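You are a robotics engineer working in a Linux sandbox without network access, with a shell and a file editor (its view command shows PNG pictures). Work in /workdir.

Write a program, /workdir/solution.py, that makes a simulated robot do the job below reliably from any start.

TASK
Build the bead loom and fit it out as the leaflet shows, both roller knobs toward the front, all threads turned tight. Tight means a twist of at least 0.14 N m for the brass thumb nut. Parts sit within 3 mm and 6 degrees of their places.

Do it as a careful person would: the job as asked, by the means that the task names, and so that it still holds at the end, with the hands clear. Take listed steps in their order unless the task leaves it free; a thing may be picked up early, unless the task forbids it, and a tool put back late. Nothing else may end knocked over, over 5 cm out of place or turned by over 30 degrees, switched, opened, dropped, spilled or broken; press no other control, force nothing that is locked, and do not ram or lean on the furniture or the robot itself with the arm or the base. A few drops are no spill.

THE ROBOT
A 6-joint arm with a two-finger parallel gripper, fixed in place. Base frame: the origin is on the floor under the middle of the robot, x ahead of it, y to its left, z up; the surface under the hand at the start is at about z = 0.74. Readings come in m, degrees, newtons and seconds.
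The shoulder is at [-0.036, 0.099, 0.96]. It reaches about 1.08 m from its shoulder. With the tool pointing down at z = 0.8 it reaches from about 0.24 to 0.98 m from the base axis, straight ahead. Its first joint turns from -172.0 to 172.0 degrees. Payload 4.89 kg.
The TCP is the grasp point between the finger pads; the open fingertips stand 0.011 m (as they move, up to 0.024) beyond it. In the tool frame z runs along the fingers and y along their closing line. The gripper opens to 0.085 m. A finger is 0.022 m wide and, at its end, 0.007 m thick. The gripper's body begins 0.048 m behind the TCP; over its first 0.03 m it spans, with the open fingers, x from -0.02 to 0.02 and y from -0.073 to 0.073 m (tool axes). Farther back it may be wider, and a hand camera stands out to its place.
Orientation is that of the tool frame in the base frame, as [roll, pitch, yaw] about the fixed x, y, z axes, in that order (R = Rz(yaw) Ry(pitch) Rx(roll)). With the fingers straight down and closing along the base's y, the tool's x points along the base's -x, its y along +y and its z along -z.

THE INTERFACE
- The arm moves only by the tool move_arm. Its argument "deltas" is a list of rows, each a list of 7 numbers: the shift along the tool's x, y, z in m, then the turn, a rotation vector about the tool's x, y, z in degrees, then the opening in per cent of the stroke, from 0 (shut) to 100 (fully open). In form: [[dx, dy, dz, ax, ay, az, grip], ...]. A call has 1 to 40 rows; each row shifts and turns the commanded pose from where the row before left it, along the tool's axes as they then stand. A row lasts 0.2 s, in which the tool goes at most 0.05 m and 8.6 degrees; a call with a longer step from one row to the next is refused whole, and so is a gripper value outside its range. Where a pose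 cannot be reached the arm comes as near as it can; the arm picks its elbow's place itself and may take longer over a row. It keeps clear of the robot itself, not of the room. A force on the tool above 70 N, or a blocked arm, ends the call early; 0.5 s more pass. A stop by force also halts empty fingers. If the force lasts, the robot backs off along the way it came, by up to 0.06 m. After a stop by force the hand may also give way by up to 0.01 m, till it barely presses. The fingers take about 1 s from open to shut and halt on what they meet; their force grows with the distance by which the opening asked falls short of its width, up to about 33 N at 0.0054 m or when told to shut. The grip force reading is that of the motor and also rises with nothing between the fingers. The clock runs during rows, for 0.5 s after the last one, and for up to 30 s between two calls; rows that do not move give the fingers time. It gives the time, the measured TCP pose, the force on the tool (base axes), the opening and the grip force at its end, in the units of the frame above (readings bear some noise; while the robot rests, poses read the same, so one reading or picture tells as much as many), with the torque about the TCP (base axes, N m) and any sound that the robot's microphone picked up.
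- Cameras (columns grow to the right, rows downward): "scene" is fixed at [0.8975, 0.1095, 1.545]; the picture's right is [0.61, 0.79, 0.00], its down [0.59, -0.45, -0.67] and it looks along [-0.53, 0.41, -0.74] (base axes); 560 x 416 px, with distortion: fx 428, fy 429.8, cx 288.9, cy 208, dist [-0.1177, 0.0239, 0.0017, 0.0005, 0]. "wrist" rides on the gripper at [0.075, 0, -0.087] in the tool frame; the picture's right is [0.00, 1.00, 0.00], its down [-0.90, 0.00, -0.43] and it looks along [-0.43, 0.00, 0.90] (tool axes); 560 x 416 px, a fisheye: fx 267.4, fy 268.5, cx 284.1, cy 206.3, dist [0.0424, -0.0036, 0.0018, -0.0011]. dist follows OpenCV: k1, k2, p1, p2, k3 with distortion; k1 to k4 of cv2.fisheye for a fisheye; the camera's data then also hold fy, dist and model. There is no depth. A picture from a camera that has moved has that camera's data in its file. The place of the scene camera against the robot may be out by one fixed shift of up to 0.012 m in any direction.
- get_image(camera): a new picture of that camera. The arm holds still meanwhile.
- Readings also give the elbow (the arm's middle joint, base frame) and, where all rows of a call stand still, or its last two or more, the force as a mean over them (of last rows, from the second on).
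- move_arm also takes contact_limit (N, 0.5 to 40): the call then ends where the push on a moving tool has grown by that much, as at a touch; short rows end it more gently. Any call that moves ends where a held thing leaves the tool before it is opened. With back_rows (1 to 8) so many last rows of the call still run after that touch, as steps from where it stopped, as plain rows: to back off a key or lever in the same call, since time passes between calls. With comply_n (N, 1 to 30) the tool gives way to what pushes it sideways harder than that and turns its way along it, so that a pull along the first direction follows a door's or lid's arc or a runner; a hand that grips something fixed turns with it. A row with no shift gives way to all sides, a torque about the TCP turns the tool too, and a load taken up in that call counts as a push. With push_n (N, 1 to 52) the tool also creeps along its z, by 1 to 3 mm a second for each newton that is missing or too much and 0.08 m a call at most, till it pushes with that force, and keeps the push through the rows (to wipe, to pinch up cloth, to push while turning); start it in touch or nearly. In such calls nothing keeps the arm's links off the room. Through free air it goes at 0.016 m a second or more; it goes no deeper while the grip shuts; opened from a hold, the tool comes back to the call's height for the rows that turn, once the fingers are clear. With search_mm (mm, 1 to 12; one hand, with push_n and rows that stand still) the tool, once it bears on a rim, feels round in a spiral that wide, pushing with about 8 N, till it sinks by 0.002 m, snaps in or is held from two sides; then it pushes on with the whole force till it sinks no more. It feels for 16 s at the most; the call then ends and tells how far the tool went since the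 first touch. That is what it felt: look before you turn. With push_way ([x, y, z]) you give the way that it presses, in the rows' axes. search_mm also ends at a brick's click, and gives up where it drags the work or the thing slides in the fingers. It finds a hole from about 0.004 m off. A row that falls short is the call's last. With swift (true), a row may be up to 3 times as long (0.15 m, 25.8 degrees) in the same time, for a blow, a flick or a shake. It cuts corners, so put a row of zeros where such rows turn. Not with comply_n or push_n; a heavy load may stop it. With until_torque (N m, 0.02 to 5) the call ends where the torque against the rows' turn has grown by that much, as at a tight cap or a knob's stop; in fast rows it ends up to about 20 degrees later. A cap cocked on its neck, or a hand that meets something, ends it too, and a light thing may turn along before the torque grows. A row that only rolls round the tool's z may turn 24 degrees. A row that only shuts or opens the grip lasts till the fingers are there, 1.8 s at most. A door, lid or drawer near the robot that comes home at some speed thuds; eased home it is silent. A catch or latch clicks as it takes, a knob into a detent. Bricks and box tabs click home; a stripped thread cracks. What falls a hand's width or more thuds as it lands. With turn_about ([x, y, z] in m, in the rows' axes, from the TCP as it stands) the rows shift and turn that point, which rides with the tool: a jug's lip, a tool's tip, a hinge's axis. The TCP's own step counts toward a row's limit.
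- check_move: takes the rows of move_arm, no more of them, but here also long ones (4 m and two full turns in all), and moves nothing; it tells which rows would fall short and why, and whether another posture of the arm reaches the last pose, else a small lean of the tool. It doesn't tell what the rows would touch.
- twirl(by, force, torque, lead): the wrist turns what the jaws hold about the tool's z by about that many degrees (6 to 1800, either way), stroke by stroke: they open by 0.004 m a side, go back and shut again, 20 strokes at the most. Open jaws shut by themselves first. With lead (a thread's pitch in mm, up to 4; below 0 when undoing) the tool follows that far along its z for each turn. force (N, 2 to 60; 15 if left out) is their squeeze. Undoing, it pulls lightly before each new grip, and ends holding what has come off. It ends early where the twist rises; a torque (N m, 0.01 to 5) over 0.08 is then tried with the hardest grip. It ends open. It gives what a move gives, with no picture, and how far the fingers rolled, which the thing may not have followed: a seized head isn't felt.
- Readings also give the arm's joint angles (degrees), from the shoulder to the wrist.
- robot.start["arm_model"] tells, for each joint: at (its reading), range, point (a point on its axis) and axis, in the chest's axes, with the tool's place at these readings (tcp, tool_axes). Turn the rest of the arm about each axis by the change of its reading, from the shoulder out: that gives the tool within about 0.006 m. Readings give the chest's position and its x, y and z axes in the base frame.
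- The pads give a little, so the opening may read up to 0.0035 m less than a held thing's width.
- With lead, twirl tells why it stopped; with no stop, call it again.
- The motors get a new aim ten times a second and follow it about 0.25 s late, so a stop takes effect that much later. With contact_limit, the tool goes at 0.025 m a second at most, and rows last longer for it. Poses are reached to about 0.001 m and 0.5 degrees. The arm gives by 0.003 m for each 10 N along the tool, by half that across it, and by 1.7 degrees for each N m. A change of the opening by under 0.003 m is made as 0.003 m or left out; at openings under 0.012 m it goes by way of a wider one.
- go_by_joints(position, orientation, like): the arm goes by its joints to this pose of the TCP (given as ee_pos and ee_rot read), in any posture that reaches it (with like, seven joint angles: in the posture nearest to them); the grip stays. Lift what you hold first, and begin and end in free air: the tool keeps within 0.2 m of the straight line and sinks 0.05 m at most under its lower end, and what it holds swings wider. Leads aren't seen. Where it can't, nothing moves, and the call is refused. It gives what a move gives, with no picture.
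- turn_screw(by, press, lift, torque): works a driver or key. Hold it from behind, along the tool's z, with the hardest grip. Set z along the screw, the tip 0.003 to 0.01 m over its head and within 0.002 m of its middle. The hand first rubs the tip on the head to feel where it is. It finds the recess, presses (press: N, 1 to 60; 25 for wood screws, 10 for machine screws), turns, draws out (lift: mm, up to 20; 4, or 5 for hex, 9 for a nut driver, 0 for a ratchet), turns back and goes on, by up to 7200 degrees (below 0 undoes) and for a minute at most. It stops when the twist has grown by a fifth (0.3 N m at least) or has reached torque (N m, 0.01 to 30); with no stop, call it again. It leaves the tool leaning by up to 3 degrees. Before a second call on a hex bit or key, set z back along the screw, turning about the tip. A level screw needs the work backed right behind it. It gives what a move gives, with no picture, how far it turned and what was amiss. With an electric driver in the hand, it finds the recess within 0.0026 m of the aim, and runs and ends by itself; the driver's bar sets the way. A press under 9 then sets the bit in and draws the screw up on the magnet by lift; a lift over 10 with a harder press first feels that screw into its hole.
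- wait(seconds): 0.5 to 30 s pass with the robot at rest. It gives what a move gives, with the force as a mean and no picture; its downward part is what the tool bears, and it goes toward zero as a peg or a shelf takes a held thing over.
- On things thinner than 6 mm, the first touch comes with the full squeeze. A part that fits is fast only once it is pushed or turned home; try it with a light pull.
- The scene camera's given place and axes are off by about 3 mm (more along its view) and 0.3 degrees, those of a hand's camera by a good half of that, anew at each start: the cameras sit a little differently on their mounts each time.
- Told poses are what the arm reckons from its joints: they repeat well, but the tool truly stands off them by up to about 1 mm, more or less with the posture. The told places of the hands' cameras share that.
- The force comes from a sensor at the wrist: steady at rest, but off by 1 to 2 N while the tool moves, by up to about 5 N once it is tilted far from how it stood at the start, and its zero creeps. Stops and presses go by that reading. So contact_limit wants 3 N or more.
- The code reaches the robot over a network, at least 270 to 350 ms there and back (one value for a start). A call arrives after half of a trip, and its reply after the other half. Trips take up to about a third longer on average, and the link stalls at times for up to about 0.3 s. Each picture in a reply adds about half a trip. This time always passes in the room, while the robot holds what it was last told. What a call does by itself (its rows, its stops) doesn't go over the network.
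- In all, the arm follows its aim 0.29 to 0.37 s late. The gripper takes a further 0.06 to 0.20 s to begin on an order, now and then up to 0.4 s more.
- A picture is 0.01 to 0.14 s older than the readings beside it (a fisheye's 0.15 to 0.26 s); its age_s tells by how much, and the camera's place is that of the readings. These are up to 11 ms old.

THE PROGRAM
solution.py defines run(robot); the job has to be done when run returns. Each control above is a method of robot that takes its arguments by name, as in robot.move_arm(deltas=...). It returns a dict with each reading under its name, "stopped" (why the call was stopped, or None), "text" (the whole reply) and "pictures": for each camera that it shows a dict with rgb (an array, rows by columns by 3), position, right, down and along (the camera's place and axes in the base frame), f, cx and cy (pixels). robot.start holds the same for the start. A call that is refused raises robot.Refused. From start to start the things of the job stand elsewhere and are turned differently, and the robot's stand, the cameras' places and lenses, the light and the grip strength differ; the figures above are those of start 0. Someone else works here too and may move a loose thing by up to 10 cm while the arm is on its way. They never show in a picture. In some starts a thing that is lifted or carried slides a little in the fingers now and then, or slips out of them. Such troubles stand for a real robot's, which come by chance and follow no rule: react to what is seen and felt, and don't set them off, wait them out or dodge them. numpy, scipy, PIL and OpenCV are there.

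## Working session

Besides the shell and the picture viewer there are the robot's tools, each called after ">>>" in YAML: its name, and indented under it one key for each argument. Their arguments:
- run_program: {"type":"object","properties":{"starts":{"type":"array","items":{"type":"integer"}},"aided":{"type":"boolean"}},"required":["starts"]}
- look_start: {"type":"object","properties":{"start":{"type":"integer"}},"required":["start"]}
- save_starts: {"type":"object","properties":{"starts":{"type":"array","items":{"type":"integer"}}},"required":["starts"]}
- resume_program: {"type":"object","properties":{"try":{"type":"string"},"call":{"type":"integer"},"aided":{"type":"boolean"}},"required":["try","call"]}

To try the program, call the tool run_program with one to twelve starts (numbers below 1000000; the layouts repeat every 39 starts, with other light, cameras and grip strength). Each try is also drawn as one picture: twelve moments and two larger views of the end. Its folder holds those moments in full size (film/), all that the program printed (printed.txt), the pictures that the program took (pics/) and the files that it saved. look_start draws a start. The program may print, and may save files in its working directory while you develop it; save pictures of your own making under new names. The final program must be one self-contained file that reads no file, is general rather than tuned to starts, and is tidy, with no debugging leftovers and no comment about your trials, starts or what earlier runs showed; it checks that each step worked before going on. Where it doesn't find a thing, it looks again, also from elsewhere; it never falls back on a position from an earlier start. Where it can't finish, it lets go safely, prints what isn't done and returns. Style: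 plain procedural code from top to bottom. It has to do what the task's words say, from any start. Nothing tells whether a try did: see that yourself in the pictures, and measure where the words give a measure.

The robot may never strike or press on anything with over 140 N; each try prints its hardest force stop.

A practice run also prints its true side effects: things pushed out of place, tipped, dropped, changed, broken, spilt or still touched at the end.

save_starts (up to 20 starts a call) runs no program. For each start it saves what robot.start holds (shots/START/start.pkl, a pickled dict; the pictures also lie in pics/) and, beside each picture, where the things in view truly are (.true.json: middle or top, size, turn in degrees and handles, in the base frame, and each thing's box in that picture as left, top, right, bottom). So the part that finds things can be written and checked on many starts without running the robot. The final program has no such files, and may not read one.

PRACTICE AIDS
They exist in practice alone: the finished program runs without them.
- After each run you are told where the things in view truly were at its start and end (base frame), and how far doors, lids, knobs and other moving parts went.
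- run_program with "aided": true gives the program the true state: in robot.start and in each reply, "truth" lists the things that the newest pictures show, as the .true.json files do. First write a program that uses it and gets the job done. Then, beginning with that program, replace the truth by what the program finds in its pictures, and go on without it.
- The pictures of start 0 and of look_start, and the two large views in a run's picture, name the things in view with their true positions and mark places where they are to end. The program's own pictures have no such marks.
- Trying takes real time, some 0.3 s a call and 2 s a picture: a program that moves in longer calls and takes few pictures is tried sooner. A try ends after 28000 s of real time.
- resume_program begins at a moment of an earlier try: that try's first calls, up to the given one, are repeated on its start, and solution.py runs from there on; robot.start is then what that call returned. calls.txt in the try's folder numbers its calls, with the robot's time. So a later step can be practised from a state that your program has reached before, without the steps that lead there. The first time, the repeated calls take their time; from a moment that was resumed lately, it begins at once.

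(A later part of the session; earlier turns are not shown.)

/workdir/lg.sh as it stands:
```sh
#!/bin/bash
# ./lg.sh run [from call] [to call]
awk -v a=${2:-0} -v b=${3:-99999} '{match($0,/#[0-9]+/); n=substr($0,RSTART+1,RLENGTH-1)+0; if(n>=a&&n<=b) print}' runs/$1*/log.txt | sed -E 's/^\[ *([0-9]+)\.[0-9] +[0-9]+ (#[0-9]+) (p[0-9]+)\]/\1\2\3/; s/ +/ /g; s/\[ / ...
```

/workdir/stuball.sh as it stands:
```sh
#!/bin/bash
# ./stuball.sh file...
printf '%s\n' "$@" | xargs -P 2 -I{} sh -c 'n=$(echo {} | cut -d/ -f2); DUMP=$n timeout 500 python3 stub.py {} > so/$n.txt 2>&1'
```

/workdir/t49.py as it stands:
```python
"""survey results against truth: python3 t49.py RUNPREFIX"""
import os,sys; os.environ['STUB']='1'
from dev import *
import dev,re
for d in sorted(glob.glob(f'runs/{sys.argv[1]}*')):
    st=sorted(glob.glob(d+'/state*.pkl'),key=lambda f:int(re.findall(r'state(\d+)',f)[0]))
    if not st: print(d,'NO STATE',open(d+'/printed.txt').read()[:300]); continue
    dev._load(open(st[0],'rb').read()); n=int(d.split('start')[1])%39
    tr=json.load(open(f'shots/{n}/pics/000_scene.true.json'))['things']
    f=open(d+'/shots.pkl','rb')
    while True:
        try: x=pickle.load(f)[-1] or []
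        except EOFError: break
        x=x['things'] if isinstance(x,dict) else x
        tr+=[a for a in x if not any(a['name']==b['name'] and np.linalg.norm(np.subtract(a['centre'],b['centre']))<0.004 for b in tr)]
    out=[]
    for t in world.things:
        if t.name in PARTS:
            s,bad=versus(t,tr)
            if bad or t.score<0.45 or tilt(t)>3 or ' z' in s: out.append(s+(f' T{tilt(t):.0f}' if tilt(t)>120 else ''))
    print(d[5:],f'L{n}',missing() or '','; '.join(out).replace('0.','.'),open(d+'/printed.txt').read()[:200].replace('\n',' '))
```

```bash
cd /workdir && cat src/job.py src/devlog.py
```

```text
# ---------------------------------------------------------------- handling the parts

QUICK, GENTLE, CREEP = 0.005, 0.0015, 0.001
SEATED, PROBES, THINKING, MOST_SETBACKS = 0.0025, 14, 30, 6


def track_load():
    """Bring the held thing's pose up to date."""
    arm.held.pose = arm.pose @ arm.hold


def load_lost():
    return arm.held and arm.grip == 0 and arm.gap < 0.6 * arm.width


def lift_clear():
    """Lift the held thing off its seat or from between its neighbours."""
    thing = arm.held
    track_load()
    body, points = carry(thing.pose, SHAPES[thing.name].points), obstacles()
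    beside = points[cKDTree(body[:, :2]).query(points[:, :2])[0] < 0.008]
    height = max(0.025, beside[:, 2].max(initial=0) + 0.008 - body[:, 2].min())
    reply = move(raised(arm.pose, 0.015), raised(arm.pose, height), pace=[0.004, 0.012])
    track_load()
    if reply["stopped"]:
        raise Setback(f"the {thing.name} did not come up")


def pick_up(thing, plan):
    """Grip a thing as planned and lift it clear."""
    world.failed_grips.append(thing.pose @ plan.grasp)
    travel(backed_off(thing.pose @ plan.grasp, APPROACH), min(STROKE, plan.width + 2 * plan.slack))
    world.failed_grips.pop()
    view = snap()
    T, score = relocate(thing, view, [0.002, 0.002, 0.0002, 0.003, 0.003, 0.003 if thing.name == "nut" else 0.05], 0.005)
    log("pick", thing.name, round(score, 2), difference(thing.pose, T) * 1e3)  # dev
    if score < 0.25:
        raise Setback(f"the {thing.name} is not where it was")
    thing.pose, goal = T, T @ plan.grasp
    twins = [glimpse(thing, view, [0.001] * 3 + [0.01] * 3, NARROW, guess=T @ twin)[1] for twin in SHAPES[thing.name].twins]
    log("   twins", np.round(twins, 2)) if len(twins) > 1 else None  # dev
    if max(twins) > 1.1 * twins[0] and not thing.studied:
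        raise Setback(f"the {thing.name} seems to lie another way round")
    check_neighbours(view, thing)
    thing.studied = False
    world.failed_grips.append(goal)
    if room_to_work(goal, plan.width, plan.slack, APPROACH, obstacles(thing)) < 0:
        raise Setback(f"the fingers have no room beside the {thing.name}")
    move(backed_off(goal, APPROACH - 0.006), backed_off(goal, 0.003), goal, pace=[QUICK, QUICK, GENTLE], contact_limit=4)
    if distance(arm.pose, goal) > 0.003:
        raise Setback(f"the fingers met something on their way to the {thing.name}")
    set_jaws(0)
    log("   gap", arm.gap, round(plan.width, 4), difference(goal, arm.pose) * 1e3)  # dev
    if not plan.width - 0.004 < arm.gap < plan.width + 0.002:
        raise Setback(f"the fingers did not close squarely on the {thing.name}")
    ideal = inverse(plan.grasp)
    arm.hold = nudged(ideal, difference(ideal, inverse(arm.pose) @ thing.pose) * [1, 0, 1, 0, 1, 0])
    arm.held, arm.width = thing, plan.width
    lift_clear()
    world.failed_grips.pop()


def check_hold(view):
    """See how the held thing sits in the fingers now: as gripped, slid along the pads, or swung between them."""
    thing, across = arm.held, arm.pose[:3, 1]
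    down = unit(across * across[2] - Z)
    pads = pose(carry(arm.pose, (fingertip(arm.width) - 0.006) * Z), np.transpose([np.cross(across, down), across, down]))
    track_load()
    cases = [(1, 0, 0, 0)] + [(0.95, 0, drop, 0) for drop in (3, 6, 10)] + [(0.6, side, 0, 0) for side in (-4, 4)] \
        + [(0.5, 0, drop, pitch) for drop in (0, 5) for pitch in (-15, -6, 6, 15)]
    tried = []
    for trust, side, drop, pitch in cases:
        guess = pads @ shift(side * MM, 0, drop * MM) @ turn(Y, pitch) @ inverse(pads) @ thing.pose
        give = [0.003 if side else 0.0003, 0.0003, 0.003 if trust < 1 else 0.0003, 0.005, 0.1 if pitch else 0.004, 0.005]
        T, score = glimpse(thing, view, give, WIDE if pitch else NARROW, pads, guess)
        tried.append((trust * score, score, T))
    _, score, thing.pose = max(tried, key=lambda t: t[0])
    log("hold", thing.name, np.round([t[1] for t in tried], 2), difference(arm.hold, inverse(arm.pose) @ thing.pose) * 1e3)  # dev
    arm.hold = inverse(arm.pose) @ thing.pose
    return score


def let_go():
    """Open the fingers a little and draw them back."""
    arm.held = None
    set_jaws(max(arm.gap, arm.width) + 2 * RELEASE + MM)
    move(backed_off(arm.pose, 0.015), backed_off(arm.pose, APPROACH), pace=[QUICK, 0.012])


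def set_down(goal):
    """Put the held thing down at a pose."""
    thing = arm.held
    travel(raised(goal @ inverse(arm.hold), APPROACH - 0.015))
    view = snap()
    check_hold(view)
    check_neighbours(view, thing)
    T = goal @ inverse(arm.hold)
    if room_to_work(raised(T, 0.002), arm.width, RELEASE, APPROACH, obstacles()) < 0:
        raise Setback(f"the {thing.name} has slid in the fingers")
    move(raised(T, 0.02), raised(T, 0.005), raised(T, -0.004), pace=[QUICK, QUICK, CREEP], contact_limit=3.5)
    log("   down", difference(T, arm.pose) * 1e3)  # dev
    if distance(arm.pose, T) > 0.006:
        world.failed_spots = np.vstack([world.failed_spots, goal[:2, 3]])
        raise Setback(f"the {thing.name} met something on its way down")
    let_go()
    thing.pose, thing.studied = goal, True


def put_aside():
    """Put the held thing down on a free place, in whatever way the grip allows."""
    thing, points = arm.held, obstacles()
    for up in [upright_axis(thing.name)] + lying_axes(thing):
        for goal in resting_places(thing, up):
            T = goal @ inverse(arm.hold)
            if angle(T[:3, 2], -Z) < 65 and room_to_work(T, arm.width, RELEASE, APPROACH, points) > 0.003:
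                set_down(goal)
                thing.studied = False
                return
    lay_down()


def lay_down():
    """Lower the held thing until it touches, over a free place if there is a way to one, and let it go."""
    thing = arm.held
    for goal in resting_places(thing, lying_axes(thing)[0]):
        over = pose([*goal[:2, 3], 0.86], thing.pose[:3, :3]) @ inverse(arm.hold)
        path = route(over, arm.gap)
        if path:
            move(*path)
            break
    move(raised(arm.pose, TABLE - arm.pose[2, 3]), pace=0.003, contact_limit=4)
    let_go()
    world.things.remove(thing)


# ---------------------------------------------------------------- building the loom

def check_loom(view, hosts=()):
    """Fit the bed, and the parts that make a seat, anew."""
    T, score = relocate(world.bed, view, [0.003, 0.003, 0.0002, 0.001, 0.001, 0.02], 0.008)
    log("loom", round(score, 2), difference(world.bed.pose, T) * 1e3)  # dev
    if score < (0.4 if distance(T, world.bed.pose) > 0.002 else 0.25):
        raise Setback("the bed is not where it was")
    shift_bed(T)
    for host in hosts:
        host.part.pose, score = glimpse(host.part, view, [0.0004, 0.0004, 0.0001, 0.001, 0.001, 0.008], NARROW)
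        log("   host", round(score, 2), difference(host.local, inverse(T) @ host.part.pose) * 1e3)  # dev


def lower(T, ledges, first=()):
    """Go by way of some poses down through T until the load bears, gently wherever it may catch."""
    height = (first[-1] if first else arm.pose)[2, 3] - T[2, 3]
    path, paces = list(first), [GENTLE] * len(first)
    stages = [(height - 0.006, CREEP)] if first and height > 0.01 else []
    stages += [stage for h in ledges if h > 0.01 for stage in ((h + 0.003, QUICK), (h - 0.006, GENTLE))]
    for h, pace in stages + [(0.01, QUICK), (-0.007, CREEP)]:
        if h < height:
            height = h
            path, paces = path + [raised(T, h)], paces + [pace]
    move(*path, pace=paces, contact_limit=6.5)
    log("   lowered", difference(T, arm.pose) * 1e3, arm.reply["contact_force"])  # dev
    if load_lost():
        raise Setback(f"the {arm.held.name} has slipped out of the fingers")
    return arm.pose[2, 3] - T[2, 3]


def likeliest_hole(aimed, felt, reach):
    """The level offset to try next, given those tried and where the load came to rest (x, y, height).

    Holes have chamfers, so the nearer a try was, the deeper it went.
    """
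    spots = lattice(0 * X, reach, 0.0002)
    rims = felt[:, 2] + 0.003 * np.exp(-cdist(spots, felt[:, :2]) / 0.0015)
    misfit = len(felt) * rims.var(1) / 0.0005 ** 2 + np.sum(spots ** 2, 1) / 0.0013 ** 2
    return spots[np.argmin(misfit + 6 * np.exp(-(cdist(spots, aimed) / 0.0006) ** 2).sum(1))]


def work_down(T, ledges, pivot):
    """Lower the tool to the pose T; where the load catches on a rim, lift it and try a little aside.

    pivot: the place of the upright axis about which the load may be turned. Gives whether it went home.
    """
    above, P, base, aimed, felt = lower(T, ledges), T, T, [], []
    while above > SEATED and len(felt) < PROBES:
        if felt and above < min(spot[2] for spot in felt) - 0.004:
            base, aimed, felt = P, [], []
        aimed.append(carry(P @ inverse(base), pivot)[:2] - pivot[:2])
        felt.append([*(carry(arm.pose @ inverse(base), pivot) - pivot)[:2], above])
        twist = turn_at(pivot, Z, (0, 1, -1)[len(felt) % 3] * min(1.2, 0.1 * len(felt)))
        reach = 0.0034 if above > ledges[0] - 0.004 else 0.0012
        P = shift(*likeliest_hole(np.array(aimed), np.array(felt), reach)) @ twist @ base
        above = lower(P, ledges, [raised(arm.aim, 0.0015), raised(P, above + 0.0015)])
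    return above <= SEATED


def roll_row(degrees):
    return [0.0] * 5 + [float(degrees), float(arm.grip)]


def roll(degrees, pace, **options):
    """Turn the tool about its own z, by so many degrees a row."""
    count = min(40, int(abs(degrees) / pace) + 1)
    return note(arm.robot.move_arm(deltas=[roll_row(degrees / count)] * count, **options))


def free_roll(T):
    """The first and last reading of the last joint between which the hand has room to roll at the pose T."""
    points, now = obstacles(), np.degrees(joints_for(T)[5])
    free = [a for a in range(-165, 166, 15) if posture(T @ turn(Z, a - now)) is not None
            and hand_room(T @ turn(Z, a - now), arm.width + 2 * RELEASE, points) > MM]
    runs = np.split(free, np.flatnonzero(np.diff(free) > 15) + 1)
    longest = max(runs, key=len)
    if len(longest) < 3:
        raise Setback("the hand has no room to turn the nut")
    return longest[0], longest[-1]


def regrip(T, degrees):
    """Open the fingers, roll back about the tool pose T until the last joint reads so, and shut them."""
    back = degrees - np.degrees(arm.joints[5])
    count = int(abs(back) / 24) + 1
    here = T @ turn(Z, bearing(T[:3, :3].T @ arm.aim[:3, 0]))
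    arm.grip = 100 * (arm.width + 2 * RELEASE) / STROKE
    rows = [roll_row(0), row(arm.aim, here)] + [roll_row(back / count)] * count
    arm.grip = 0
    return note(arm.robot.move_arm(deltas=rows + [roll_row(0)]), here @ turn(Z, back))


def take_nut(T, degrees):
    """Take a new grip on a nut, with the last joint at this reading."""
    regrip(T, degrees)
    if abs(arm.gap - arm.width) > 0.003:
        raise Setback("the nut is not on its rod")


def tighten(T, first, last, twist):
    """Give a nut that has run down its last twist (N m); tell whether it is tight."""
    take_nut(T, (first + last) / 2)
    reply = note(arm.robot.twirl(by=min(60.0, (last - first) / 2), torque=twist, lead=1))
    log("   TWIRL", twist, round(np.degrees(arm.joints[5]) - (first + last) / 2, 1), reply["text"].split("fingers rolled")[-1])  # dev
    return "rose to the torque" in reply["text"]


def screw_down(place):
    """Turn a nut, which stands on its rod, down stroke by stroke until it is tight."""
    arm.width = PINCHES["nut"][0][1]
    T = pose(carry(seat_pose(place), (fingertip(arm.width) - 0.002) * Z), turn(Y, 180)[:3, :3])
    first, last = free_roll(T)
    T = T @ turn(Z, np.clip(np.degrees(arm.joints[5]), first, last) - np.degrees(joints_for(T)[5]))
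    travel(raised(T, APPROACH - 0.005), arm.width + 2 * RELEASE)
    move(raised(T, 0.022), raised(T, 0.01), T, pace=[QUICK, 0.003, QUICK], contact_limit=4)
    if distance(arm.pose, T) > 0.003:
        raise Setback("the fingers met something on their way to the nut")
    strokes = THREAD_TURN // (last - first) + 1
    for stroke in range(strokes + 5):
        take_nut(T, first)
        resisted = roll(last - first, 24, until_torque=0.08, **({} if stroke else {"push_n": 5}))["stopped"]
        log("   turned", stroke, first, last, round(np.degrees(arm.joints[5])), resisted, arm.reply["torque"], arm.reply["contact_force"])  # dev
        if resisted and tighten(T, first, last, TIGHT if stroke < strokes + 2 else JUST_TIGHT):
            break
    else:
        raise Setback("the nut turns without getting tight")
    let_go()
    place.done, place.part.pose = True, seat_pose(place)


def seat_part(place, goal):
    """Put the held thing into its seat, at about this pose, and see that it sits there."""
    thing, hover = arm.held, place.ledges[0] + HOVER
    heading, thread = inverse(seat_pose(place)) @ goal, THREAD * (thing.name == "nut")
    travel(raised(goal @ inverse(arm.hold), hover + 0.004))
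    for _ in range(3):
        view = snap()
        sure = check_hold(view) > 0.25
        check_loom(view, place.hosts)
        goal = seat_pose(place) @ heading
        T = goal @ inverse(arm.hold)
        if not sure or room_to_work(T, arm.width, RELEASE, hover, obstacles()) < 0 or angle(T[:3, 2], -Z) > 12:
            raise Setback(f"the {thing.name} has slid in the fingers")
        move(raised(T, hover), pace=0.003)
        if work_down(raised(T, thread), place.ledges - thread, carry(goal, CHEEK_BORE * (thing.name == "cheek"))):
            break
        move(raised(arm.aim, T[2, 3] + hover + 0.004 - arm.pose[2, 3]), pace=QUICK)
    else:
        raise Setback(f"the {thing.name} did not go into its seat")
    if thread and arm.pose[2, 3] < T[2, 3] + thread - 0.0035:
        raise Setback("the nut does not take the thread")
    let_go()
    thing.pose, place.part = raised(goal, thread), thing


def confirm(place):
    """See that a part sits in its seat, now that the fingers are off it."""
    view, thing = snap(), place.part
    check_loom(view)
    T, score = glimpse(thing, view, [0.0007, 0.0007, 0.003, 0.03, 0.03, 0.03])
    log("seated", thing.name, round(score, 2), difference(thing.pose, T) * 1e3)  # dev
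    if score < 0.25 or not sits(place, T, 0.0035):
        raise Setback(f"the {thing.name} does not seem to sit right")


def gap_between(thing, name, T):
    """The level distance between a thing and a part of this name at the pose T."""
    body = carry(T, SHAPES[name].points)
    return cKDTree(body[:, :2]).query(carry(thing.pose, SHAPES[thing.name].edges)[:, :2])[0].min()


def next_move(place):
    """The part to handle next for this seat, the plan for it (if there is one), and whether that seats it."""
    goal = seat_pose(place)
    things = sorted(loose_parts(place.name), key=tilt)
    in_the_way = [t for t in loose_parts() if gap_between(t, place.name, goal) < 0.008]
    things = [t for t in things if t in in_the_way] or things
    if all(t in things[:1] for t in in_the_way):
        for planner, thing in itertools.product((plan_seating, plan_righting, plan_turning, plan_fetching), things):
            world.deadline = time.process_time() + THINKING
            plan = planner(thing, place)
            if plan:
                return thing, plan, planner is plan_seating
    crowding = {t: min(gap_between(t, place.name, T) for T in [goal] + [s.pose for s in things if s is not t])
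                for t in loose_parts()}
    for thing in sorted(crowding, key=lambda t: crowding[t] - (t in in_the_way)):
        world.deadline = time.process_time() + THINKING
        plan = crowding[thing] < 0.07 and plan_set_down(thing, [upright_axis(thing.name)] + lying_axes(thing))
        if plan:
            return thing, plan, False
    return min(things, key=lambda t: t.studied), None, False


def free_hand():
    """Get the hand empty and clear of things, whatever went before."""
    for put in (put_aside, put_aside, lay_down):
        stand()
        if load_lost():
            world.things.remove(arm.held)
            arm.held = None
        if arm.held:
            try:
                lift_clear()
                put()
            except Setback as setback:
                print("Setback:", setback)
                log("SETBACK in free_hand", setback)  # dev
    if arm.grip == 0:
        set_jaws(arm.gap + 2 * RELEASE + MM)
    if arm.pose[2, 3] < CRUISE - 0.05:
        move(backed_off(arm.pose, APPROACH), pace=0.008)


def recover(place, effort):
    """After a setback at a seat: free the hand and look at how things stand."""
    spot = arm.pose[:3, 3]
    free_hand()
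    if place.part or effort > 1 or np.linalg.norm(spot[:2] - world.bed.pose[:2, 3]) < 0.2:
        review_seat(place, review_loom())
        place.done &= bool(place.part)
    if not place.part:
        review(spot, 0.15)
    if missing():
        review(spot, 2, 0.11 + 0.02 * effort, 2 + effort // 2)


def advance(place, wary):
    """Take the next step toward having this seat filled."""
    if not place.part:
        if not loose_parts(place.name):
            raise Setback(f"a {place.name} was not found")
        thing, plan, seats = next_move(place)
        log("PLAN", seats, thing.name, thing.pose[:3, 3], round(plan.merit, 2), round(plan.width, 4), plan.grasp[:3, 3] * 1e3, "lean", round(angle((thing.pose @ plan.grasp)[:3, 2], -Z)), round(angle((plan.goal @ plan.grasp)[:3, 2], -Z)), plan.goal[:3, 3]) if plan else log("NO PLAN", thing.name, thing.pose[:3, 3])  # dev
        if not thing.studied and (wary or not seats or thing.name == "comb"):
            return look_closely(thing)
        if not plan:
            thing.studied = False
            raise Setback(f"there is no way to take a {place.name}")
        pick_up(thing, plan)
        if not seats:
            return set_down(plan.goal)
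        seat_part(place, plan.goal)
        confirm(place)
    if place.name == "nut":
        screw_down(place)
        confirm(place)
    place.done = True


def fill(place):
    """Bring a part to this seat, trying anew after each setback."""
    setbacks = recovered = 0
    for _ in range(40):
        try:
            if recovered < setbacks:
                recovered = setbacks
                recover(place, setbacks)
            if not place.done:
                advance(place, setbacks > 0)
            if place.done:
                return
        except (Setback, arm.robot.Refused) as setback:
            print("Setback:", setback)
            log("SETBACK", setback)  # dev
            setbacks += 1
            if setbacks > MOST_SETBACKS:
                break
    raise Setback(f"the {place.name} could not be put in place")


def check_work():
    """Look the loom over and take note of the seats whose parts are gone."""
    views = review_loom()
    for place in SEATS:
        others = besides(place.part)
        T = fit(place.name, place.part.pose, views, others, np.array([0.001] * 3 + [0.02] * 3), NARROW)
        place.done = support(place.name, T, views, others) > 0.2
        log("FINAL", place.name, round(support(place.name, T, views, others), 2), sits(place, T, 0.003))  # dev


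def run(robot):
    arm.robot = robot
    arm.robot = Counted(robot)  # dev
    try:
        if not restore():  # dev
            learn_arm(robot.start)
            note(robot.start)
            take_stock(survey_table())
            if missing():
                review(world.bed.pose[:3, 3], 2, 0.14, 4)
        if MODE == "survey": return checkpoint()  # dev
        if MODE == "right": return right_all()  # dev
        for place in SEATS:
            if not place.done:
                checkpoint()  # dev
                fill(place)
        checkpoint()  # dev
        check_work()
        for place in FITTINGS + COMBS:
            if not place.done:
                recover(place, 1)
                fill(place)
    except (Setback, robot.Refused) as setback:
        print("Stopping:", setback)
        log("STOP", setback)  # dev
        free_hand()
    undone = [place.name for place in SEATS if not place.done]
    print("Not done: " + ", ".join(undone) if undone else "The loom is built.")


import pickle as _pk, time as _tm, os as _os
_t0, _n = _tm.time(), [0]
RESUME, WALL, MODE = None, 17000, None
def log(*a):
    np.set_printoptions(precision=1 if 0 else 4, suppress=True, linewidth=200)
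    a = [np.round(x, 1) if isinstance(x, np.ndarray) and x.shape == (6,) else x for x in a]
    line = f"[{getattr(arm, 'time', 0):6.1f} {_tm.time() - _t0:5.0f} #{getattr(getattr(arm, 'robot', None), 'n', 0)} p{_n[0]}] " + " ".join(str(x) for x in a).replace("\n", " | ")
    if isinstance(getattr(arm, 'robot', None), Counted) and not _os.environ.get('STUB'):
        with open('log.txt', 'a') as f: f.write(line + "\n")
    else: print(line, flush=True)
def _state():
    w = dict(vars(world)); v = w['sample_view']; w['sample_view'] = Record(**{**vars(v), 'maps': None, 'image': None, 'grey': None})
    return _pk.dumps(_plain(({k: x for k, x in vars(arm).items() if k != 'robot'}, w, [s.part for s in SEATS], [s.done for s in SEATS]), {}))
def _plain(x, seen):
    if isinstance(x, Record):
        if id(x) not in seen:
            seen[id(x)] = d = {'__r': 1}
            d.update({k: _plain(v, seen) for k, v in vars(x).items()})
        return seen[id(x)]
    if isinstance(x, dict): return {k: _plain(v, seen) for k, v in x.items()}
    if isinstance(x, (list, tuple)): return type(x)(_plain(v, seen) for v in x)
    return x
def _rich(x, seen):
    if isinstance(x, dict) and '__r' in x:
        if id(x) not in seen:
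            seen[id(x)] = r = Record()
            vars(r).update({k: _rich(v, seen) for k, v in x.items() if k != '__r'})
        return seen[id(x)]
    if isinstance(x, dict): return {k: _rich(v, seen) for k, v in x.items()}
    if isinstance(x, (list, tuple)): return type(x)(_rich(v, seen) for v in x)
    return x
def _load(b):
    a, w, parts, *done = _rich(_pk.loads(b), {})
    vars(arm).update(a); vars(world).update(w)
    for s, p, d in zip(SEATS, parts, done[0] if done else parts): s.part, s.done = p, bool(d)
def record(view):
    _n[0] += 1
    if _os.environ.get('STUB'): return
    with open('shots.pkl', 'ab') as f:
        _pk.dump((arm.robot.last, arm.gap, arm.robot.n, world.mount_error, [(t.name, t.pose) for t in world.things], arm.held and (world.things.index(arm.held), arm.hold), arm.robot.truth), f)
def checkpoint():
    if not _os.environ.get('STUB'): open(f'state{arm.robot.n}.pkl', 'wb').write(_state())
    log('CHECKPOINT', sum(s.done for s in SEATS), 'rss', __import__('resource').getrusage(0).ru_maxrss // 1024, 'cpu', round(_tm.process_time()))
def restore():
    if RESUME:
        _load(open(f'/workdir/runs/{RESUME[0]}/state{RESUME[1]}.pkl', 'rb').read()); arm.robot.n = RESUME[1]; arm.aim = getattr(arm, 'aim', arm.pose); world.deadline = np.inf; stand()
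    return RESUME
class Counted:
    def __init__(self, robot):
        __import__('resource').setrlimit(0, (3000, 3000))
        self.robot, self.n, self.Refused, self.start, self.truth = robot, 0, robot.Refused, robot.start, None
    def __getattr__(self, name):
        def call(**k):
            self.n += 1
            if _tm.time() - _t0 > WALL: log('WALL'); raise SystemExit
            r = getattr(self.robot, name)(**k)
            if name == 'get_image':
                c = dict(r['pictures']['wrist']); c['rgb'] = cv2.imencode('.png', c['rgb'])[1]; self.last = c
            self.truth = r.get('truth', self.truth)
            return r
        return call
def right_all():
    checkpoint()
    for place in [p for k, p in enumerate(SEATS) if p.name not in [q.name for q in SEATS[:k]]]:
        setbacks = 0
        for _ in range(25):
            world.deadline = time.process_time() + THINKING
            todo = [t for t in loose_parts(place.name) if angle(t.pose[:3, :3] @ upright_axis(t.name), Z) > RIGHT_FROM]
            if not todo or setbacks > 2: break
            try:
                thing = todo[0]
                if not thing.studied: look_closely(thing); continue
                plan = plan_set_down(thing, [upright_axis(thing.name)])
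                world.deadline = time.process_time() + THINKING
                plan = plan or plan_set_down(thing, lying_axes(thing), lambda t: plan_set_down(t, [upright_axis(t.name)]))
                if not plan: log('NO PLAN', thing.name, thing.pose[:3, 3]); break
                log("PLAN", thing.name, thing.pose[:3, 3], round(angle(thing.pose[:3, 2], Z)), round(plan.merit, 2), round(plan.width, 4), "lean", round(angle((thing.pose @ plan.grasp)[:3, 2], -Z)), round(angle((plan.goal @ plan.grasp)[:3, 2], -Z)), plan.goal[:3, 3])
                pick_up(thing, plan); set_down(plan.goal)
                log('   after', round(glimpse(thing, snap(), [0.002, 0.002, 0.0002, 0.003, 0.003, 0.05])[1], 2))
            except Setback as e:
                log('SETBACK', e); print(e); setbacks += 1
                try: recover(place, setbacks)
                except Setback as e: log('SETBACK in recover', e)
    checkpoint()
RIGHT_FROM = 30
```

```bash
cd /workdir && sleep 100; pgrep -f stub.py; grep -h RESULT so/023*.txt; grep -c SETBACK so/023*.txt; tail -2 solution.py; W=200 ./lg.sh 022_start96 | head -60
```

```text
RESULT ok runs/023_start100/state60.pkl 819 s 290 calls 19 cpu
RESULT ok runs/023_start101/state63.pkl 877 s 319 calls 24 cpu
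RESULT ok runs/023_start103/state63.pkl 884 s 311 calls 29 cpu
RESULT ok runs/023_start104/state60.pkl 837 s 307 calls 26 cpu
RESULT ok runs/023_start106/state60.pkl 803 s 290 calls 19 cpu
RESULT ok runs/023_start107/state63.pkl 851 s 308 calls 36 cpu
RESULT ok runs/023_start108/state60.pkl 850 s 315 calls 30 cpu
so/023_start100.txt:0
so/023_start101.txt:0
so/023_start103.txt:0
so/023_start104.txt:0
so/023_start106.txt:0
so/023_start107.txt:0
so/023_start108.txt:0
RIGHT_FROM = 30
MODE = "survey"
13#6p3 bed .62 [.2698 .6037 .76 ]
34#15p7 off aim [-.2 -.9 -1.9 1.4 -1. -.6]
39#19p9 trays [np.float64(0.53), np.float64(0.48)] raised 1087 1134
60#24p11 off aim [-.4 -.7 1.7 -3.4 3.6 1. ]
65#28p13 mount [-.2 -1. -2.2 -3.8 3.9 -.5] [.2698 .6046 .7598] -3.2999892391593404
95#41p19 off aim [.4 .4 -1.9 1.7 -3.5 1.7]
132#61p29 found roller .66 [.5543 .4912 .76 ] 90 .65 [.4973 .4907 .7599] 90
132#61p29 found bridge .59 [.0255 .4286 .7539] 0 .57 [-.0846 .4367 .7539] 0
132#61p29 found cheek .76 [.0282 .6766 .7794] 0 .67 [-.0828 .5779 .7793] 0 .65 [-.1238 .6237 .7793] 0 .61 [-.1209 .669 .7794] 0
132#61p29 found tin .73 [.6466 .6442 .7611] 0
132#61p29 found red spool .56 [.6402 .3821 .753 ] 90
132#61p29 found blue spool .54 [.5025 .7076 .7529] 90
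132#61p29 found needle case .59 [.5887 .6437 .778 ] 0
132#61p29 found nut .69 [.453 .4629 .7488] 17 .66 [.6382 .5852 .7549] 0 .62 [.5281 .5724 .7549] 0 .55 [.6913 .5126 .7506] 90
132#61p29 found comb .59 [.6354 .5244 .7607] 0
132#61p29 found comb
202#84p40 off aim [.1 -1.1 -1.4 5.2 5. 1.8]
213#91p43 off aim [1.1 1.3 -3.4 -1.4 -9.3 -3.5]
229#98p46 off aim [.5 1.1 -3.4 -. 8.7 1.7]
250#109p51 off aim [-.7 .9 1.5 .3 -5.2 -2.3]
261#114p53 off aim [1.7 -1.6 1.1 -5.2 1.7 3.5]
262#116p54 found comb .54 [.6965 .4485 .743 ] 90
262#116p54 CHECKPOINT 0 rss 515 cpu 94
```

>>> run_program:
  starts: [109,110,111,112,113,114,116]
  aided: true

```text
start 109: the program ran to its end; ended at 128 s after 60 calls; force stops 0; side effects: none; picture: runs/024_start109/film.png
truly, at the start (base frame, m): bead loom bed middle [0.475, 0.412, 0.791], turned 61.0 degrees; loom cheek middle [0.212, 0.44, 0.779], turned 137.0 degrees; loom cheek middle [0.292, 0.483, 0.779], turned -107.0 degrees; loom cheek middle [0.228, 0.51, 0.779], turned 154.0 degrees; loom cheek middle [0.292, 0.365, 0.779], turned -85.0 degrees; warp roller middle [0.691, 0.335, 0.76], turned 0.0 degrees; loom bridge middle [0.079, 0.326, 0.754], turned 107.0 degrees; warp comb middle [0.805, 0.335, 0.761], turned 0.0 degrees; warp roller middle [0.748, 0.335, 0.76], turned 0.0 degrees; loom bridge middle [0.122, 0.461, 0.754], turned 6.0 degrees; warp comb middle [0.824, 0.244, 0.747], turned -120.0 degrees; red thread spool middle [0.661, 0.502, 0.766], turned 58.0 degrees; blue thread spool middle [0.736, 0.555, 0.753], turned 178.0 degrees; yellow needle case middle [0.783, 0.495, 0.778], turned 0.0 degrees; seed bead tin middle [0.858, 0.51, 0.761], turned -118.0 degrees; brass thumb nut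 middle [0.837, 0.427, 0.755], turned -138.0 degrees
truly, at the end (base frame, m): bead loom bed middle [0.475, 0.412, 0.791], turned 61.0 degrees; loom cheek middle [0.212, 0.44, 0.779], turned 137.0 degrees; loom cheek middle [0.292, 0.483, 0.779], turned -107.0 degrees; loom cheek middle [0.228, 0.51, 0.779], turned 154.0 degrees; loom cheek middle [0.292, 0.365, 0.779], turned -85.0 degrees; warp roller middle [0.691, 0.335, 0.76], turned 0.0 degrees; loom bridge middle [0.079, 0.326, 0.754], turned 107.0 degrees; warp comb middle [0.805, 0.335, 0.761], turned 0.0 degrees; warp roller middle [0.748, 0.335, 0.76], turned 0.0 degrees; loom bridge middle [0.122, 0.461, 0.754], turned 6.0 degrees; warp comb middle [0.824, 0.244, 0.747], turned -120.0 degrees; red thread spool middle [0.661, 0.502, 0.766], turned 58.0 degrees; blue thread spool middle [0.736, 0.555, 0.753], turned 178.0 degrees; yellow needle case middle [0.783, 0.495, 0.778], turned 0.0 degrees; seed bead tin middle [0.858, 0.51, 0.761], turned -118.0 degrees; brass thumb nut middle [0.837, 0.427, 0.755], turned -138.0 degrees

start 110: the program ran to its end; ended at 135 s after 62 calls; force stops 0; side effects: none; picture: runs/024_start110/film.png
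truly, at the start (base frame, m): bead loom bed middle [0.473, 0.505, 0.791], turned -165.0 degrees; loom cheek middle [0.135, 0.477, 0.779], turned -33.0 degrees; loom cheek middle [0.135, 0.552, 0.779], turned 173.0 degrees; loom cheek middle [0.214, 0.459, 0.779], turned -165.0 degrees; loom cheek middle [0.238, 0.54, 0.779], turned -7.0 degrees; warp roller middle [0.691, 0.385, 0.76], turned 0.0 degrees; loom bridge middle [0.15, 0.347, 0.754], turned -107.0 degrees; warp comb middle [0.648, 0.321, 0.751], turned 8.0 degrees; warp roller middle [0.748, 0.385, 0.76], turned 0.0 degrees; loom bridge middle [0.277, 0.331, 0.754], turned 77.0 degrees; warp comb middle [0.872, 0.46, 0.759], turned -67.0 degrees; red thread spool middle [0.844, 0.319, 0.766], turned -179.0 degrees; blue thread spool middle [0.724, 0.609, 0.753], turned -176.0 degrees; yellow needle case middle [0.783, 0.545, 0.778], turned 0.0 degrees; seed bead tin middle [0.866, 0.557, 0.761], turned 11.0 degrees; brass thumb nut middle [0.687, 0.487, 0.755], turned 180.0 degrees
truly, at the end (base frame, m): bead loom bed middle [0.473, 0.505, 0.791], turned -165.0 degrees; loom cheek middle [0.135, 0.477, 0.779], turned -33.0 degrees; loom cheek middle [0.135, 0.552, 0.779], turned 173.0 degrees; loom cheek middle [0.214, 0.459, 0.779], turned -165.0 degrees; loom cheek middle [0.238, 0.54, 0.779], turned -7.0 degrees; warp roller middle [0.691, 0.385, 0.76], turned 0.0 degrees; loom bridge middle [0.15, 0.347, 0.754], turned -107.0 degrees; warp comb middle [0.648, 0.321, 0.751], turned 8.0 degrees; warp roller middle [0.748, 0.385, 0.76], turned 0.0 degrees; loom bridge middle [0.277, 0.331, 0.754], turned 77.0 degrees; warp comb middle [0.872, 0.46, 0.759], turned -67.0 degrees; red thread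 spool middle [0.844, 0.319, 0.766], turned -179.0 degrees; blue thread spool middle [0.724, 0.609, 0.753], turned -176.0 degrees; yellow needle case middle [0.783, 0.545, 0.778], turned 0.0 degrees; seed bead tin middle [0.866, 0.557, 0.761], turned 11.0 degrees; brass thumb nut middle [0.737, 0.534, 0.755], turned -136.0 degrees

start 111: the program ran to its end; ended at 133 s after 64 calls; force stops 0; side effects: none; picture: runs/024_start111/film.png
truly, at the start (base frame, m): bead loom bed middle [0.332, 0.417, 0.791], turned 1.0 degrees; loom cheek middle [0.137, 0.413, 0.779], turned 175.0 degrees; loom cheek middle [-0.054, 0.47, 0.779], turned 180.0 degrees; loom cheek middle [0.06, 0.406, 0.779], turned -51.0 degrees; loom cheek middle [0.146, 0.482, 0.779], turned 111.0 degrees; warp roller middle [0.541, 0.335, 0.76], turned 0.0 degrees; loom bridge middle [-0.062, 0.294, 0.754], turned 162.0 degrees; warp comb middle [0.638, 0.434, 0.759], turned -113.0 degrees; warp roller middle [0.598, 0.335, 0.76], turned 0.0 degrees; loom bridge middle [0.115, 0.296, 0.754], turned 160.0 degrees; warp comb middle [0.684, 0.289, 0.759], turned -80.0 degrees; red thread spool middle [0.539, 0.441, 0.766], turned 153.0 degrees; blue thread spool middle [0.51, 0.502, 0.766], turned -87.0 degrees; yellow needle case middle [0.633, 0.495, 0.778], turned 0.0 degrees; seed bead tin middle [0.696, 0.533, 0.759], turned -92.0 degrees; brass thumb nut middle [0.636, 0.392, 0.755], turned -11.0 degrees
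truly, at the end (base frame, m): bead loom bed middle [0.332, 0.417, 0.791], turned 1.0 degrees; loom cheek middle [0.137, 0.413, 0.779], turned 175.0 degrees; loom cheek middle [-0.054, 0.47, 0.779], turned 180.0 degrees; loom cheek middle [0.06, 0.406, 0.779], turned -51.0 degrees; loom cheek middle [0.146, 0.482, 0.779], turned 111.0 degrees; warp roller middle [0.541, 0.335, 0.76], turned 0.0 degrees; loom bridge middle [-0.062, 0.294, 0.754], turned 162.0 degrees; warp comb middle [0.638, 0.434, 0.759], turned -113.0 degrees; warp roller middle [0.598, 0.335, 0.76], turned 0.0 degrees; loom bridge middle [0.115, 0.296, 0.754], turned 160.0 degrees; warp comb middle [0.684, 0.289, 0.759], turned -80.0 degrees; red thread spool middle [0.539, 0.441, 0.766], turned 153.0 degrees; blue thread spool middle [0.51, 0.502, 0.766], turned -87.0 degrees; yellow needle case middle [0.633, 0.495, 0.778], turned 0.0 degrees; seed bead tin middle [0.696, 0.533, 0.759], turned -92.0 degrees; brass thumb nut middle [0.636, 0.392, 0.755], turned -11.0 degrees

start 112: the program ran to its end; ended at 138 s after 66 calls; force stops 0; side effects: none; picture: runs/024_start112/film.png
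truly, at the start (base frame, m): bead loom bed middle [0.32, 0.445, 0.791], turned 4.0 degrees; loom cheek middle [-0.125, 0.544, 0.75], turned 73.0 degrees; loom cheek middle [-0.026, 0.492, 0.779], turned -60.0 degrees; loom cheek middle [0.061, 0.472, 0.779], turned -157.0 degrees; loom cheek middle [0.071, 0.422, 0.779], turned 6.0 degrees; warp roller middle [0.541, 0.385, 0.76], turned 0.0 degrees; loom bridge middle [-0.035, 0.352, 0.754], turned -162.0 degrees; warp comb middle [0.655, 0.385, 0.761], turned 0.0 degrees; warp roller middle [0.598, 0.385, 0.76], turned 0.0 degrees; loom bridge middle [0.079, 0.318, 0.754], turned 165.0 degrees; warp comb middle [0.711, 0.294, 0.747], turned 122.0 degrees; red thread spool middle [0.65, 0.458, 0.766], turned 166.0 degrees; blue thread spool middle [0.561, 0.541, 0.766], turned 134.0 degrees; yellow needle case middle [0.633, 0.545, 0.778], turned 0.0 degrees; seed bead tin middle [0.688, 0.582, 0.759], turned 51.0 degrees; brass thumb nut middle [0.629, 0.509, 0.755], turned -16.0 degrees
truly, at the end (base frame, m): bead loom bed middle [0.32, 0.445, 0.791], turned 4.0 degrees; loom cheek middle [-0.125, 0.544, 0.75], turned 73.0 degrees; loom cheek middle [-0.026, 0.492, 0.779], turned -60.0 degrees; loom cheek middle [0.061, 0.472, 0.779], turned -157.0 degrees; loom cheek middle [0.071, 0.422, 0.779], turned 6.0 degrees; warp roller middle [0.541, 0.385, 0.76], turned 0.0 degrees; loom bridge middle [-0.035, 0.352, 0.754], turned -162.0 degrees; warp comb middle [0.655, 0.385, 0.761], turned 0.0 degrees; warp roller middle [0.598, 0.385, 0.76], turned 0.0 degrees; loom bridge middle [0.079, 0.318, 0.754], turned 165.0 degrees; warp comb middle [0.711, 0.294, 0.747], turned 122.0 degrees; red thread spool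 middle [0.65, 0.458, 0.766], turned 166.0 degrees; blue thread spool middle [0.561, 0.541, 0.766], turned 134.0 degrees; yellow needle case middle [0.633, 0.545, 0.778], turned 0.0 degrees; seed bead tin middle [0.688, 0.582, 0.759], turned 51.0 degrees; brass thumb nut middle [0.629, 0.509, 0.755], turned -16.0 degrees

start 113: the program ran to its end; ended at 124 s after 61 calls; force stops 0; side effects: none; picture: runs/024_start113/film.png
truly, at the start (base frame, m): bead loom bed middle [0.428, 0.455, 0.791], turned -168.0 degrees; loom cheek middle [0.132, 0.522, 0.779], turned 66.0 degrees; loom cheek middle [0.022, 0.573, 0.749], turned 9.0 degrees; loom cheek middle [0.128, 0.463, 0.779], turned -2.0 degrees; loom cheek middle [0.025, 0.486, 0.779], turned -174.0 degrees; warp roller middle [0.641, 0.335, 0.76], turned 0.0 degrees; loom bridge middle [0.033, 0.388, 0.754], turned -93.0 degrees; warp comb middle [0.846, 0.409, 0.743], turned 109.0 degrees; warp roller middle [0.698, 0.335, 0.76], turned 0.0 degrees; loom bridge middle [0.179, 0.286, 0.754], turned -36.0 degrees; warp comb middle [0.741, 0.522, 0.759], turned 80.0 degrees; red thread spool middle [0.574, 0.271, 0.753], turned 90.0 degrees; blue thread spool middle [0.629, 0.562, 0.753], turned -4.0 degrees; yellow needle case middle [0.733, 0.495, 0.778], turned 0.0 degrees; seed bead tin middle [0.805, 0.531, 0.759], turned -86.0 degrees; brass thumb nut middle [0.834, 0.342, 0.749], turned -118.0 degrees
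truly, at the end (base frame, m): bead loom bed middle [0.428, 0.455, 0.791], turned -168.0 degrees; loom cheek middle [0.132, 0.522, 0.779], turned 66.0 degrees; loom cheek middle [0.022, 0.573, 0.749], turned 9.0 degrees; loom cheek middle [0.128, 0.463, 0.779], turned -2.0 degrees; loom cheek middle [0.025, 0.486, 0.779], turned -174.0 degrees; warp roller middle [0.641, 0.335, 0.76], turned 0.0 degrees; loom bridge middle [0.033, 0.388, 0.754], turned -93.0 degrees; warp roller middle [0.698, 0.335, 0.76], turned 0.0 degrees; loom bridge middle [0.179, 0.286, 0.754], turned -36.0 degrees; warp comb middle [0.741, 0.522, 0.759], turned 80.0 degrees; red thread spool middle [0.574, 0.271, 0.753], turned 90.0 degrees; blue thread spool middle [0.629, 0.562, 0.753], turned -4.0 degrees; yellow needle case middle [0.733, 0.495, 0.778], turned 0.0 degrees; seed bead tin middle [0.805, 0.531, 0.759], turned -86.0 degrees; brass thumb nut middle [0.725, 0.431, 0.755], turned 116.0 degrees; brass thumb nut middle [0.687, 0.48, 0.755], turned -88.0 degrees

start 114: the program ran to its end; ended at 136 s after 64 calls; force stops 0; side effects: none; picture: runs/024_start114/film.png
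truly, at the start (base frame, m): bead loom bed middle [0.354, 0.545, 0.791], turned -69.0 degrees; loom cheek middle [0.032, 0.594, 0.779], turned -173.0 degrees; loom cheek middle [-0.034, 0.648, 0.779], turned 70.0 degrees; loom cheek middle [0.131, 0.59, 0.779], turned -95.0 degrees; loom cheek middle [0.118, 0.652, 0.779], turned -7.0 degrees; warp roller middle [0.59, 0.485, 0.76], turned 0.0 degrees; loom bridge middle [-0.005, 0.505, 0.754], turned -1.0 degrees; warp comb middle [0.543, 0.538, 0.743], turned 179.0 degrees; warp roller middle [0.647, 0.485, 0.76], turned 0.0 degrees; loom bridge middle [0.119, 0.424, 0.754], turned 55.0 degrees; warp comb middle [0.748, 0.605, 0.759], turned -142.0 degrees; red thread spool middle [0.567, 0.659, 0.766], turned -144.0 degrees; blue thread spool middle [0.632, 0.645, 0.766], turned 0.0 degrees; yellow needle case middle [0.683, 0.645, 0.778], turned 0.0 degrees; seed bead tin middle [0.748, 0.664, 0.761], turned 7.0 degrees; brass thumb nut middle [0.546, 0.422, 0.749], turned 59.0 degrees
truly, at the end (base frame, m): bead loom bed middle [0.354, 0.545, 0.791], turned -69.0 degrees; loom cheek middle [0.032, 0.594, 0.779], turned -173.0 degrees; loom cheek middle [-0.034, 0.648, 0.779], turned 70.0 degrees; loom cheek middle [0.131, 0.59, 0.779], turned -95.0 degrees; loom cheek middle [0.118, 0.652, 0.779], turned -7.0 degrees; warp roller middle [0.59, 0.485, 0.76], turned 0.0 degrees; loom bridge middle [-0.005, 0.505, 0.754], turned -1.0 degrees; warp comb middle [0.543, 0.538, 0.743], turned 179.0 degrees; warp roller middle [0.647, 0.485, 0.76], turned 0.0 degrees; warp comb middle [0.748, 0.605, 0.759], turned -142.0 degrees; red thread spool middle [0.567, 0.659, 0.766], turned -144.0 degrees; blue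 thread spool middle [0.632, 0.645, 0.766], turned 0.0 degrees; yellow needle case middle [0.683, 0.645, 0.778], turned 0.0 degrees; seed bead tin middle [0.748, 0.664, 0.761], turned 7.0 degrees; brass thumb nut middle [0.546, 0.422, 0.749], turned 59.0 degrees; brass thumb nut middle [0.704, 0.538, 0.755], turned -124.0 degrees

start 116: the program ran to its end; ended at 120 s after 58 calls; force stops 0; side effects: none; picture: runs/024_start116/film.png
truly, at the start (base frame, m): bead loom bed middle [0.436, 0.593, 0.791], turned 0.0 degrees; loom cheek middle [0.029, 0.577, 0.779], turned 95.0 degrees; loom cheek middle [0.021, 0.712, 0.779], turned 0.0 degrees; loom cheek middle [0.133, 0.587, 0.779], turned -84.0 degrees; loom cheek middle [0.133, 0.728, 0.779], turned -57.0 degrees; warp roller middle [0.641, 0.535, 0.76], turned 0.0 degrees; loom bridge middle [0.194, 0.647, 0.754], turned 172.0 degrees; warp comb middle [0.708, 0.734, 0.751], turned 90.0 degrees; warp roller middle [0.698, 0.535, 0.76], turned 0.0 degrees; loom bridge middle [0.218, 0.524, 0.754], turned 16.0 degrees; warp comb middle [0.809, 0.473, 0.759], turned -147.0 degrees; red thread spool middle [0.614, 0.647, 0.766], turned -88.0 degrees; blue thread spool middle [0.662, 0.674, 0.766], turned 112.0 degrees; yellow needle case middle [0.733, 0.695, 0.778], turned 0.0 degrees; seed bead tin middle [0.831, 0.734, 0.758], turned -130.0 degrees; brass thumb nut middle [0.733, 0.586, 0.755], turned 2.0 degrees
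truly, at the end (base frame, m): bead loom bed middle [0.436, 0.593, 0.791], turned 0.0 degrees; loom cheek middle [0.029, 0.577, 0.779], turned 95.0 degrees; loom cheek middle [0.021, 0.712, 0.779], turned 0.0 degrees; loom cheek middle [0.133, 0.587, 0.779], turned -84.0 degrees; loom cheek middle [0.133, 0.728, 0.779], turned -57.0 degrees; warp roller middle [0.641, 0.535, 0.76], turned 0.0 degrees; loom bridge middle [0.194, 0.647, 0.754], turned 172.0 degrees; warp comb middle [0.708, 0.734, 0.751], turned 90.0 degrees; warp roller middle [0.698, 0.535, 0.76], turned 0.0 degrees; loom bridge middle [0.218, 0.524, 0.754], turned 16.0 degrees; warp comb middle [0.809, 0.473, 0.759], turned -147.0 degrees; red thread spool middle [0.614, 0.647, 0.766], turned -88.0 degrees; blue thread spool middle [0.662, 0.674, 0.766], turned 112.0 degrees; yellow needle case middle [0.733, 0.695, 0.778], turned 0.0 degrees; seed bead tin middle [0.831, 0.734, 0.758], turned -130.0 degrees; brass thumb nut middle [0.733, 0.586, 0.755], turned 2.0 degrees
```

```bash
cd /workdir && ls runs | tail -8 && timeout 300 python3 t49.py 024 && timeout 560 ./stuball.sh runs/024*/state*.pkl; grep -h RESULT so/024*.txt; grep -c SETBACK so/024*.txt
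```

```text
023_start108
024_start109
024_start110
024_start111
024_start112
024_start113
024_start114
024_start116
024_start109 L31  blue spool .45 d1.0 t90/90; needle case .45 d.5; nut .62 z755 t0; nut .61 z747 t0; nut .46 z747 t0 T180; comb .57 d.7 t116/112 
024_start110 L32  bridge .77 d1.2 t8/8; blue spool .59 d.7 t90/90; nut .73 z755 t0; nut .72 z749 t12; nut .70 z755 t0; comb .43 d3.0 
024_start111 L33  tin .72 d.5 t19/18; nut .70 z749 t17; nut .67 z750 t38; nut .63 z750 t36 
024_start112 L34  cheek .71 d1.0 t90/88; tin .76 d1.4 t20/20; nut .68 z749 t14; nut .68 z755 t0; nut .56 z751 t90; comb .64 d.9 t115/113 
024_start113 L35  cheek .72 d.9 t90/90; tin .76 d1.2 t20/20; red spool .68 d1.1 t90/90; blue spool .59 d1.0 t90/90; nut .74 z755 t0; nut .72 z755 t0; nut .68 d.8 t13/15; comb .50 d.5 t90/90 
024_start114 L36  nut .71 z755 t0; nut .69 z755 t0; nut .68 d1.2 t18/15; nut .63 z755 t0; comb .60 d1.2 t90/90 
024_start116 L38  tin .75 d1.7 t17/17; nut .73 z755 t0; nut .70 z755 t0; nut .67 z755 t0 
RESULT ok runs/024_start109/state60.pkl 930 s 328 calls 48 cpu
RESULT ok runs/024_start110/state62.pkl 864 s 301 calls 27 cpu
RESULT ok runs/024_start111/state64.pkl 820 s 299 calls 32 cpu
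RESULT ok runs/024_start112/state66.pkl 908 s 333 calls 40 cpu
RESULT ok runs/024_start113/state61.pkl 975 s 339 calls 42 cpu
RESULT ok runs/024_start114/state64.pkl 848 s 308 calls 29 cpu
RESULT ok runs/024_start116/state58.pkl 855 s 307 calls 39 cpu
so/024_start109.txt:0
so/024_start110.txt:0
so/024_start111.txt:0
so/024_start112.txt:0
so/024_start113.txt:0
so/024_start114.txt:0
so/024_start116.txt:0
```

```bash
cd /workdir && ls runs/021_start56 | head -40; ls runs/021_start56/pics | head -8; ls runs/021_start56/pics | wc -l; head -c 1500 runs/021_start56/calls.txt; echo; tail -c 800 runs/021_start56/calls.txt; cat runs/021_start56/pics/$(ls runs/021_start56/pics | grep json | sed -n 5p); df -h . | tail -1; du -sh runs
```

```text
calls.txt
film
film.png
log.txt
pics
printed.txt
shots.pkl
solution.py
state111.pkl
state125.pkl
state139.pkl
state153.pkl
state167.pkl
state182.pkl
state198.pkl
state211.pkl
state224.pkl
state241.pkl
state275.pkl
state315.pkl
state357.pkl
state395.pkl
state543.pkl
state578.pkl
state594.pkl
state63.pkl
state98.pkl
000_scene.json
000_scene.png
000_wrist.json
000_wrist.png
002_wrist.json
002_wrist.png
005_wrist.json
005_wrist.png
300
1 2.5 s move_arm
2 2.8 s get_image
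3 7.6 s move_arm
4 7.9 s get_image
5 13.7 s move_arm
6 14.9 s move_arm
7 15.2 s get_image
8 21.2 s move_arm
9 21.5 s get_image
10 24.7 s move_arm
11 25.0 s get_image
12 28.2 s move_arm
13 28.5 s get_image
14 31.7 s move_arm
15 32.0 s get_image
16 35.1 s move_arm
17 35.4 s get_image
18 38.6 s move_arm
19 38.9 s get_image
20 53.9 s move_arm
21 54.2 s get_image
22 57.8 s move_arm
23 58.9 s move_arm
24 59.2 s get_image
25 62.9 s move_arm
26 63.2 s get_image
27 66.8 s move_arm
28 67.1 s get_image
29 72.3 s move_arm
30 72.6 s get_image
31 75.4 s move_arm
32 75.7 s get_image
33 78.3 s move_arm
34 78.6 s get_image
35 81.3 s move_arm
36 82.5 s move_arm
37 82.9 s get_image
38 88.6 s move_arm
39 88.9 s get_image
40 92.2 s move_arm
41 92.5 s get_image
42 95.3 s move_arm
43 96.5 s move_arm
44 96.8 s get_image
45 99.5 s move_arm
46 99.8 s get_image
47 102.6 s move_arm
48 103.0 s get_image
49 106.1 s move_arm
50 107.3 s move_arm
51 107.6 s get_image
52 113.6 s move_arm
53 114.8 s move_arm
54 115.2 s get_image
55 118.5 s move_arm
56 118.8 s get_image
57 125.8 s move_arm
58 127.0 s move_arm
59 127.3 s get_image
60 131.8 s move_arm
61 132.2 s get_image
62 135.0 s move_arm
63 135.3 s get_image
64 168.9 s move_arm
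65 169.2 s get_image
66 173.2 s move_arm
67 173.6 s get_image
68 177.5 s move_arm
69 177.8 s get_image
70 181.6 s move_arm
71 181.9 s get_image
72 197.9 s move_arm
73 199.0 s move_arm
74 201.4 s move_arm
75 201.8 s get_image
76 205.2 s move_arm
77 207
68 1580.2 s move_arm
569 1580.5 s get_image
570 1582.2 s move_arm
571 1585.3 s move_arm
572 1587.8 s move_arm
573 1590.5 s move_arm
574 1592.8 s move_arm
575 1596.7 s move_arm
576 1598.3 s move_arm
577 1600.4 s move_arm
578 1600.7 s get_image
579 1604.5 s move_arm
580 1606.5 s move_arm
581 1607.7 s move_arm
582 1608.0 s get_image
583 1611.3 s move_arm
584 1613.1 s move_arm
585 1615.1 s move_arm
586 1620.4 s move_arm
587 1620.7 s get_image
588 1622.5 s move_arm
589 1625.4 s move_arm
590 1627.9 s move_arm
591 1631.5 s move_arm
592 1632.9 s move_arm
593 1635.2 s move_arm
594 1635.5 s get_image
595 1637.6 s move_arm
596 1639.9 s move_arm
597 1640.2 s get_image
598 1643.8 s move_arm
599 1644.1 s get_image
600 1649.3 s move_arm
601 1649.6 s get_image
602 1653.2 s move_arm
603 1653.5 s get_image
{"position": [0.4492, 0.456, 1.2283], "right": [0.3898, -0.9209, -0.0001], "down": [-0.8297, -0.3513, 0.4338], "along": [-0.3994, -0.1689, -0.901], "f": 267.4, "cx": 284.1, "cy": 206.3, "fy": 268.5, "dist": [0.0424, -0.0036, 0.0018, -0.0011], "model": "fisheye", "age_s": 0.191}/dev/vda        252G  4.1G   78G   6% /
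2.4G	runs
```

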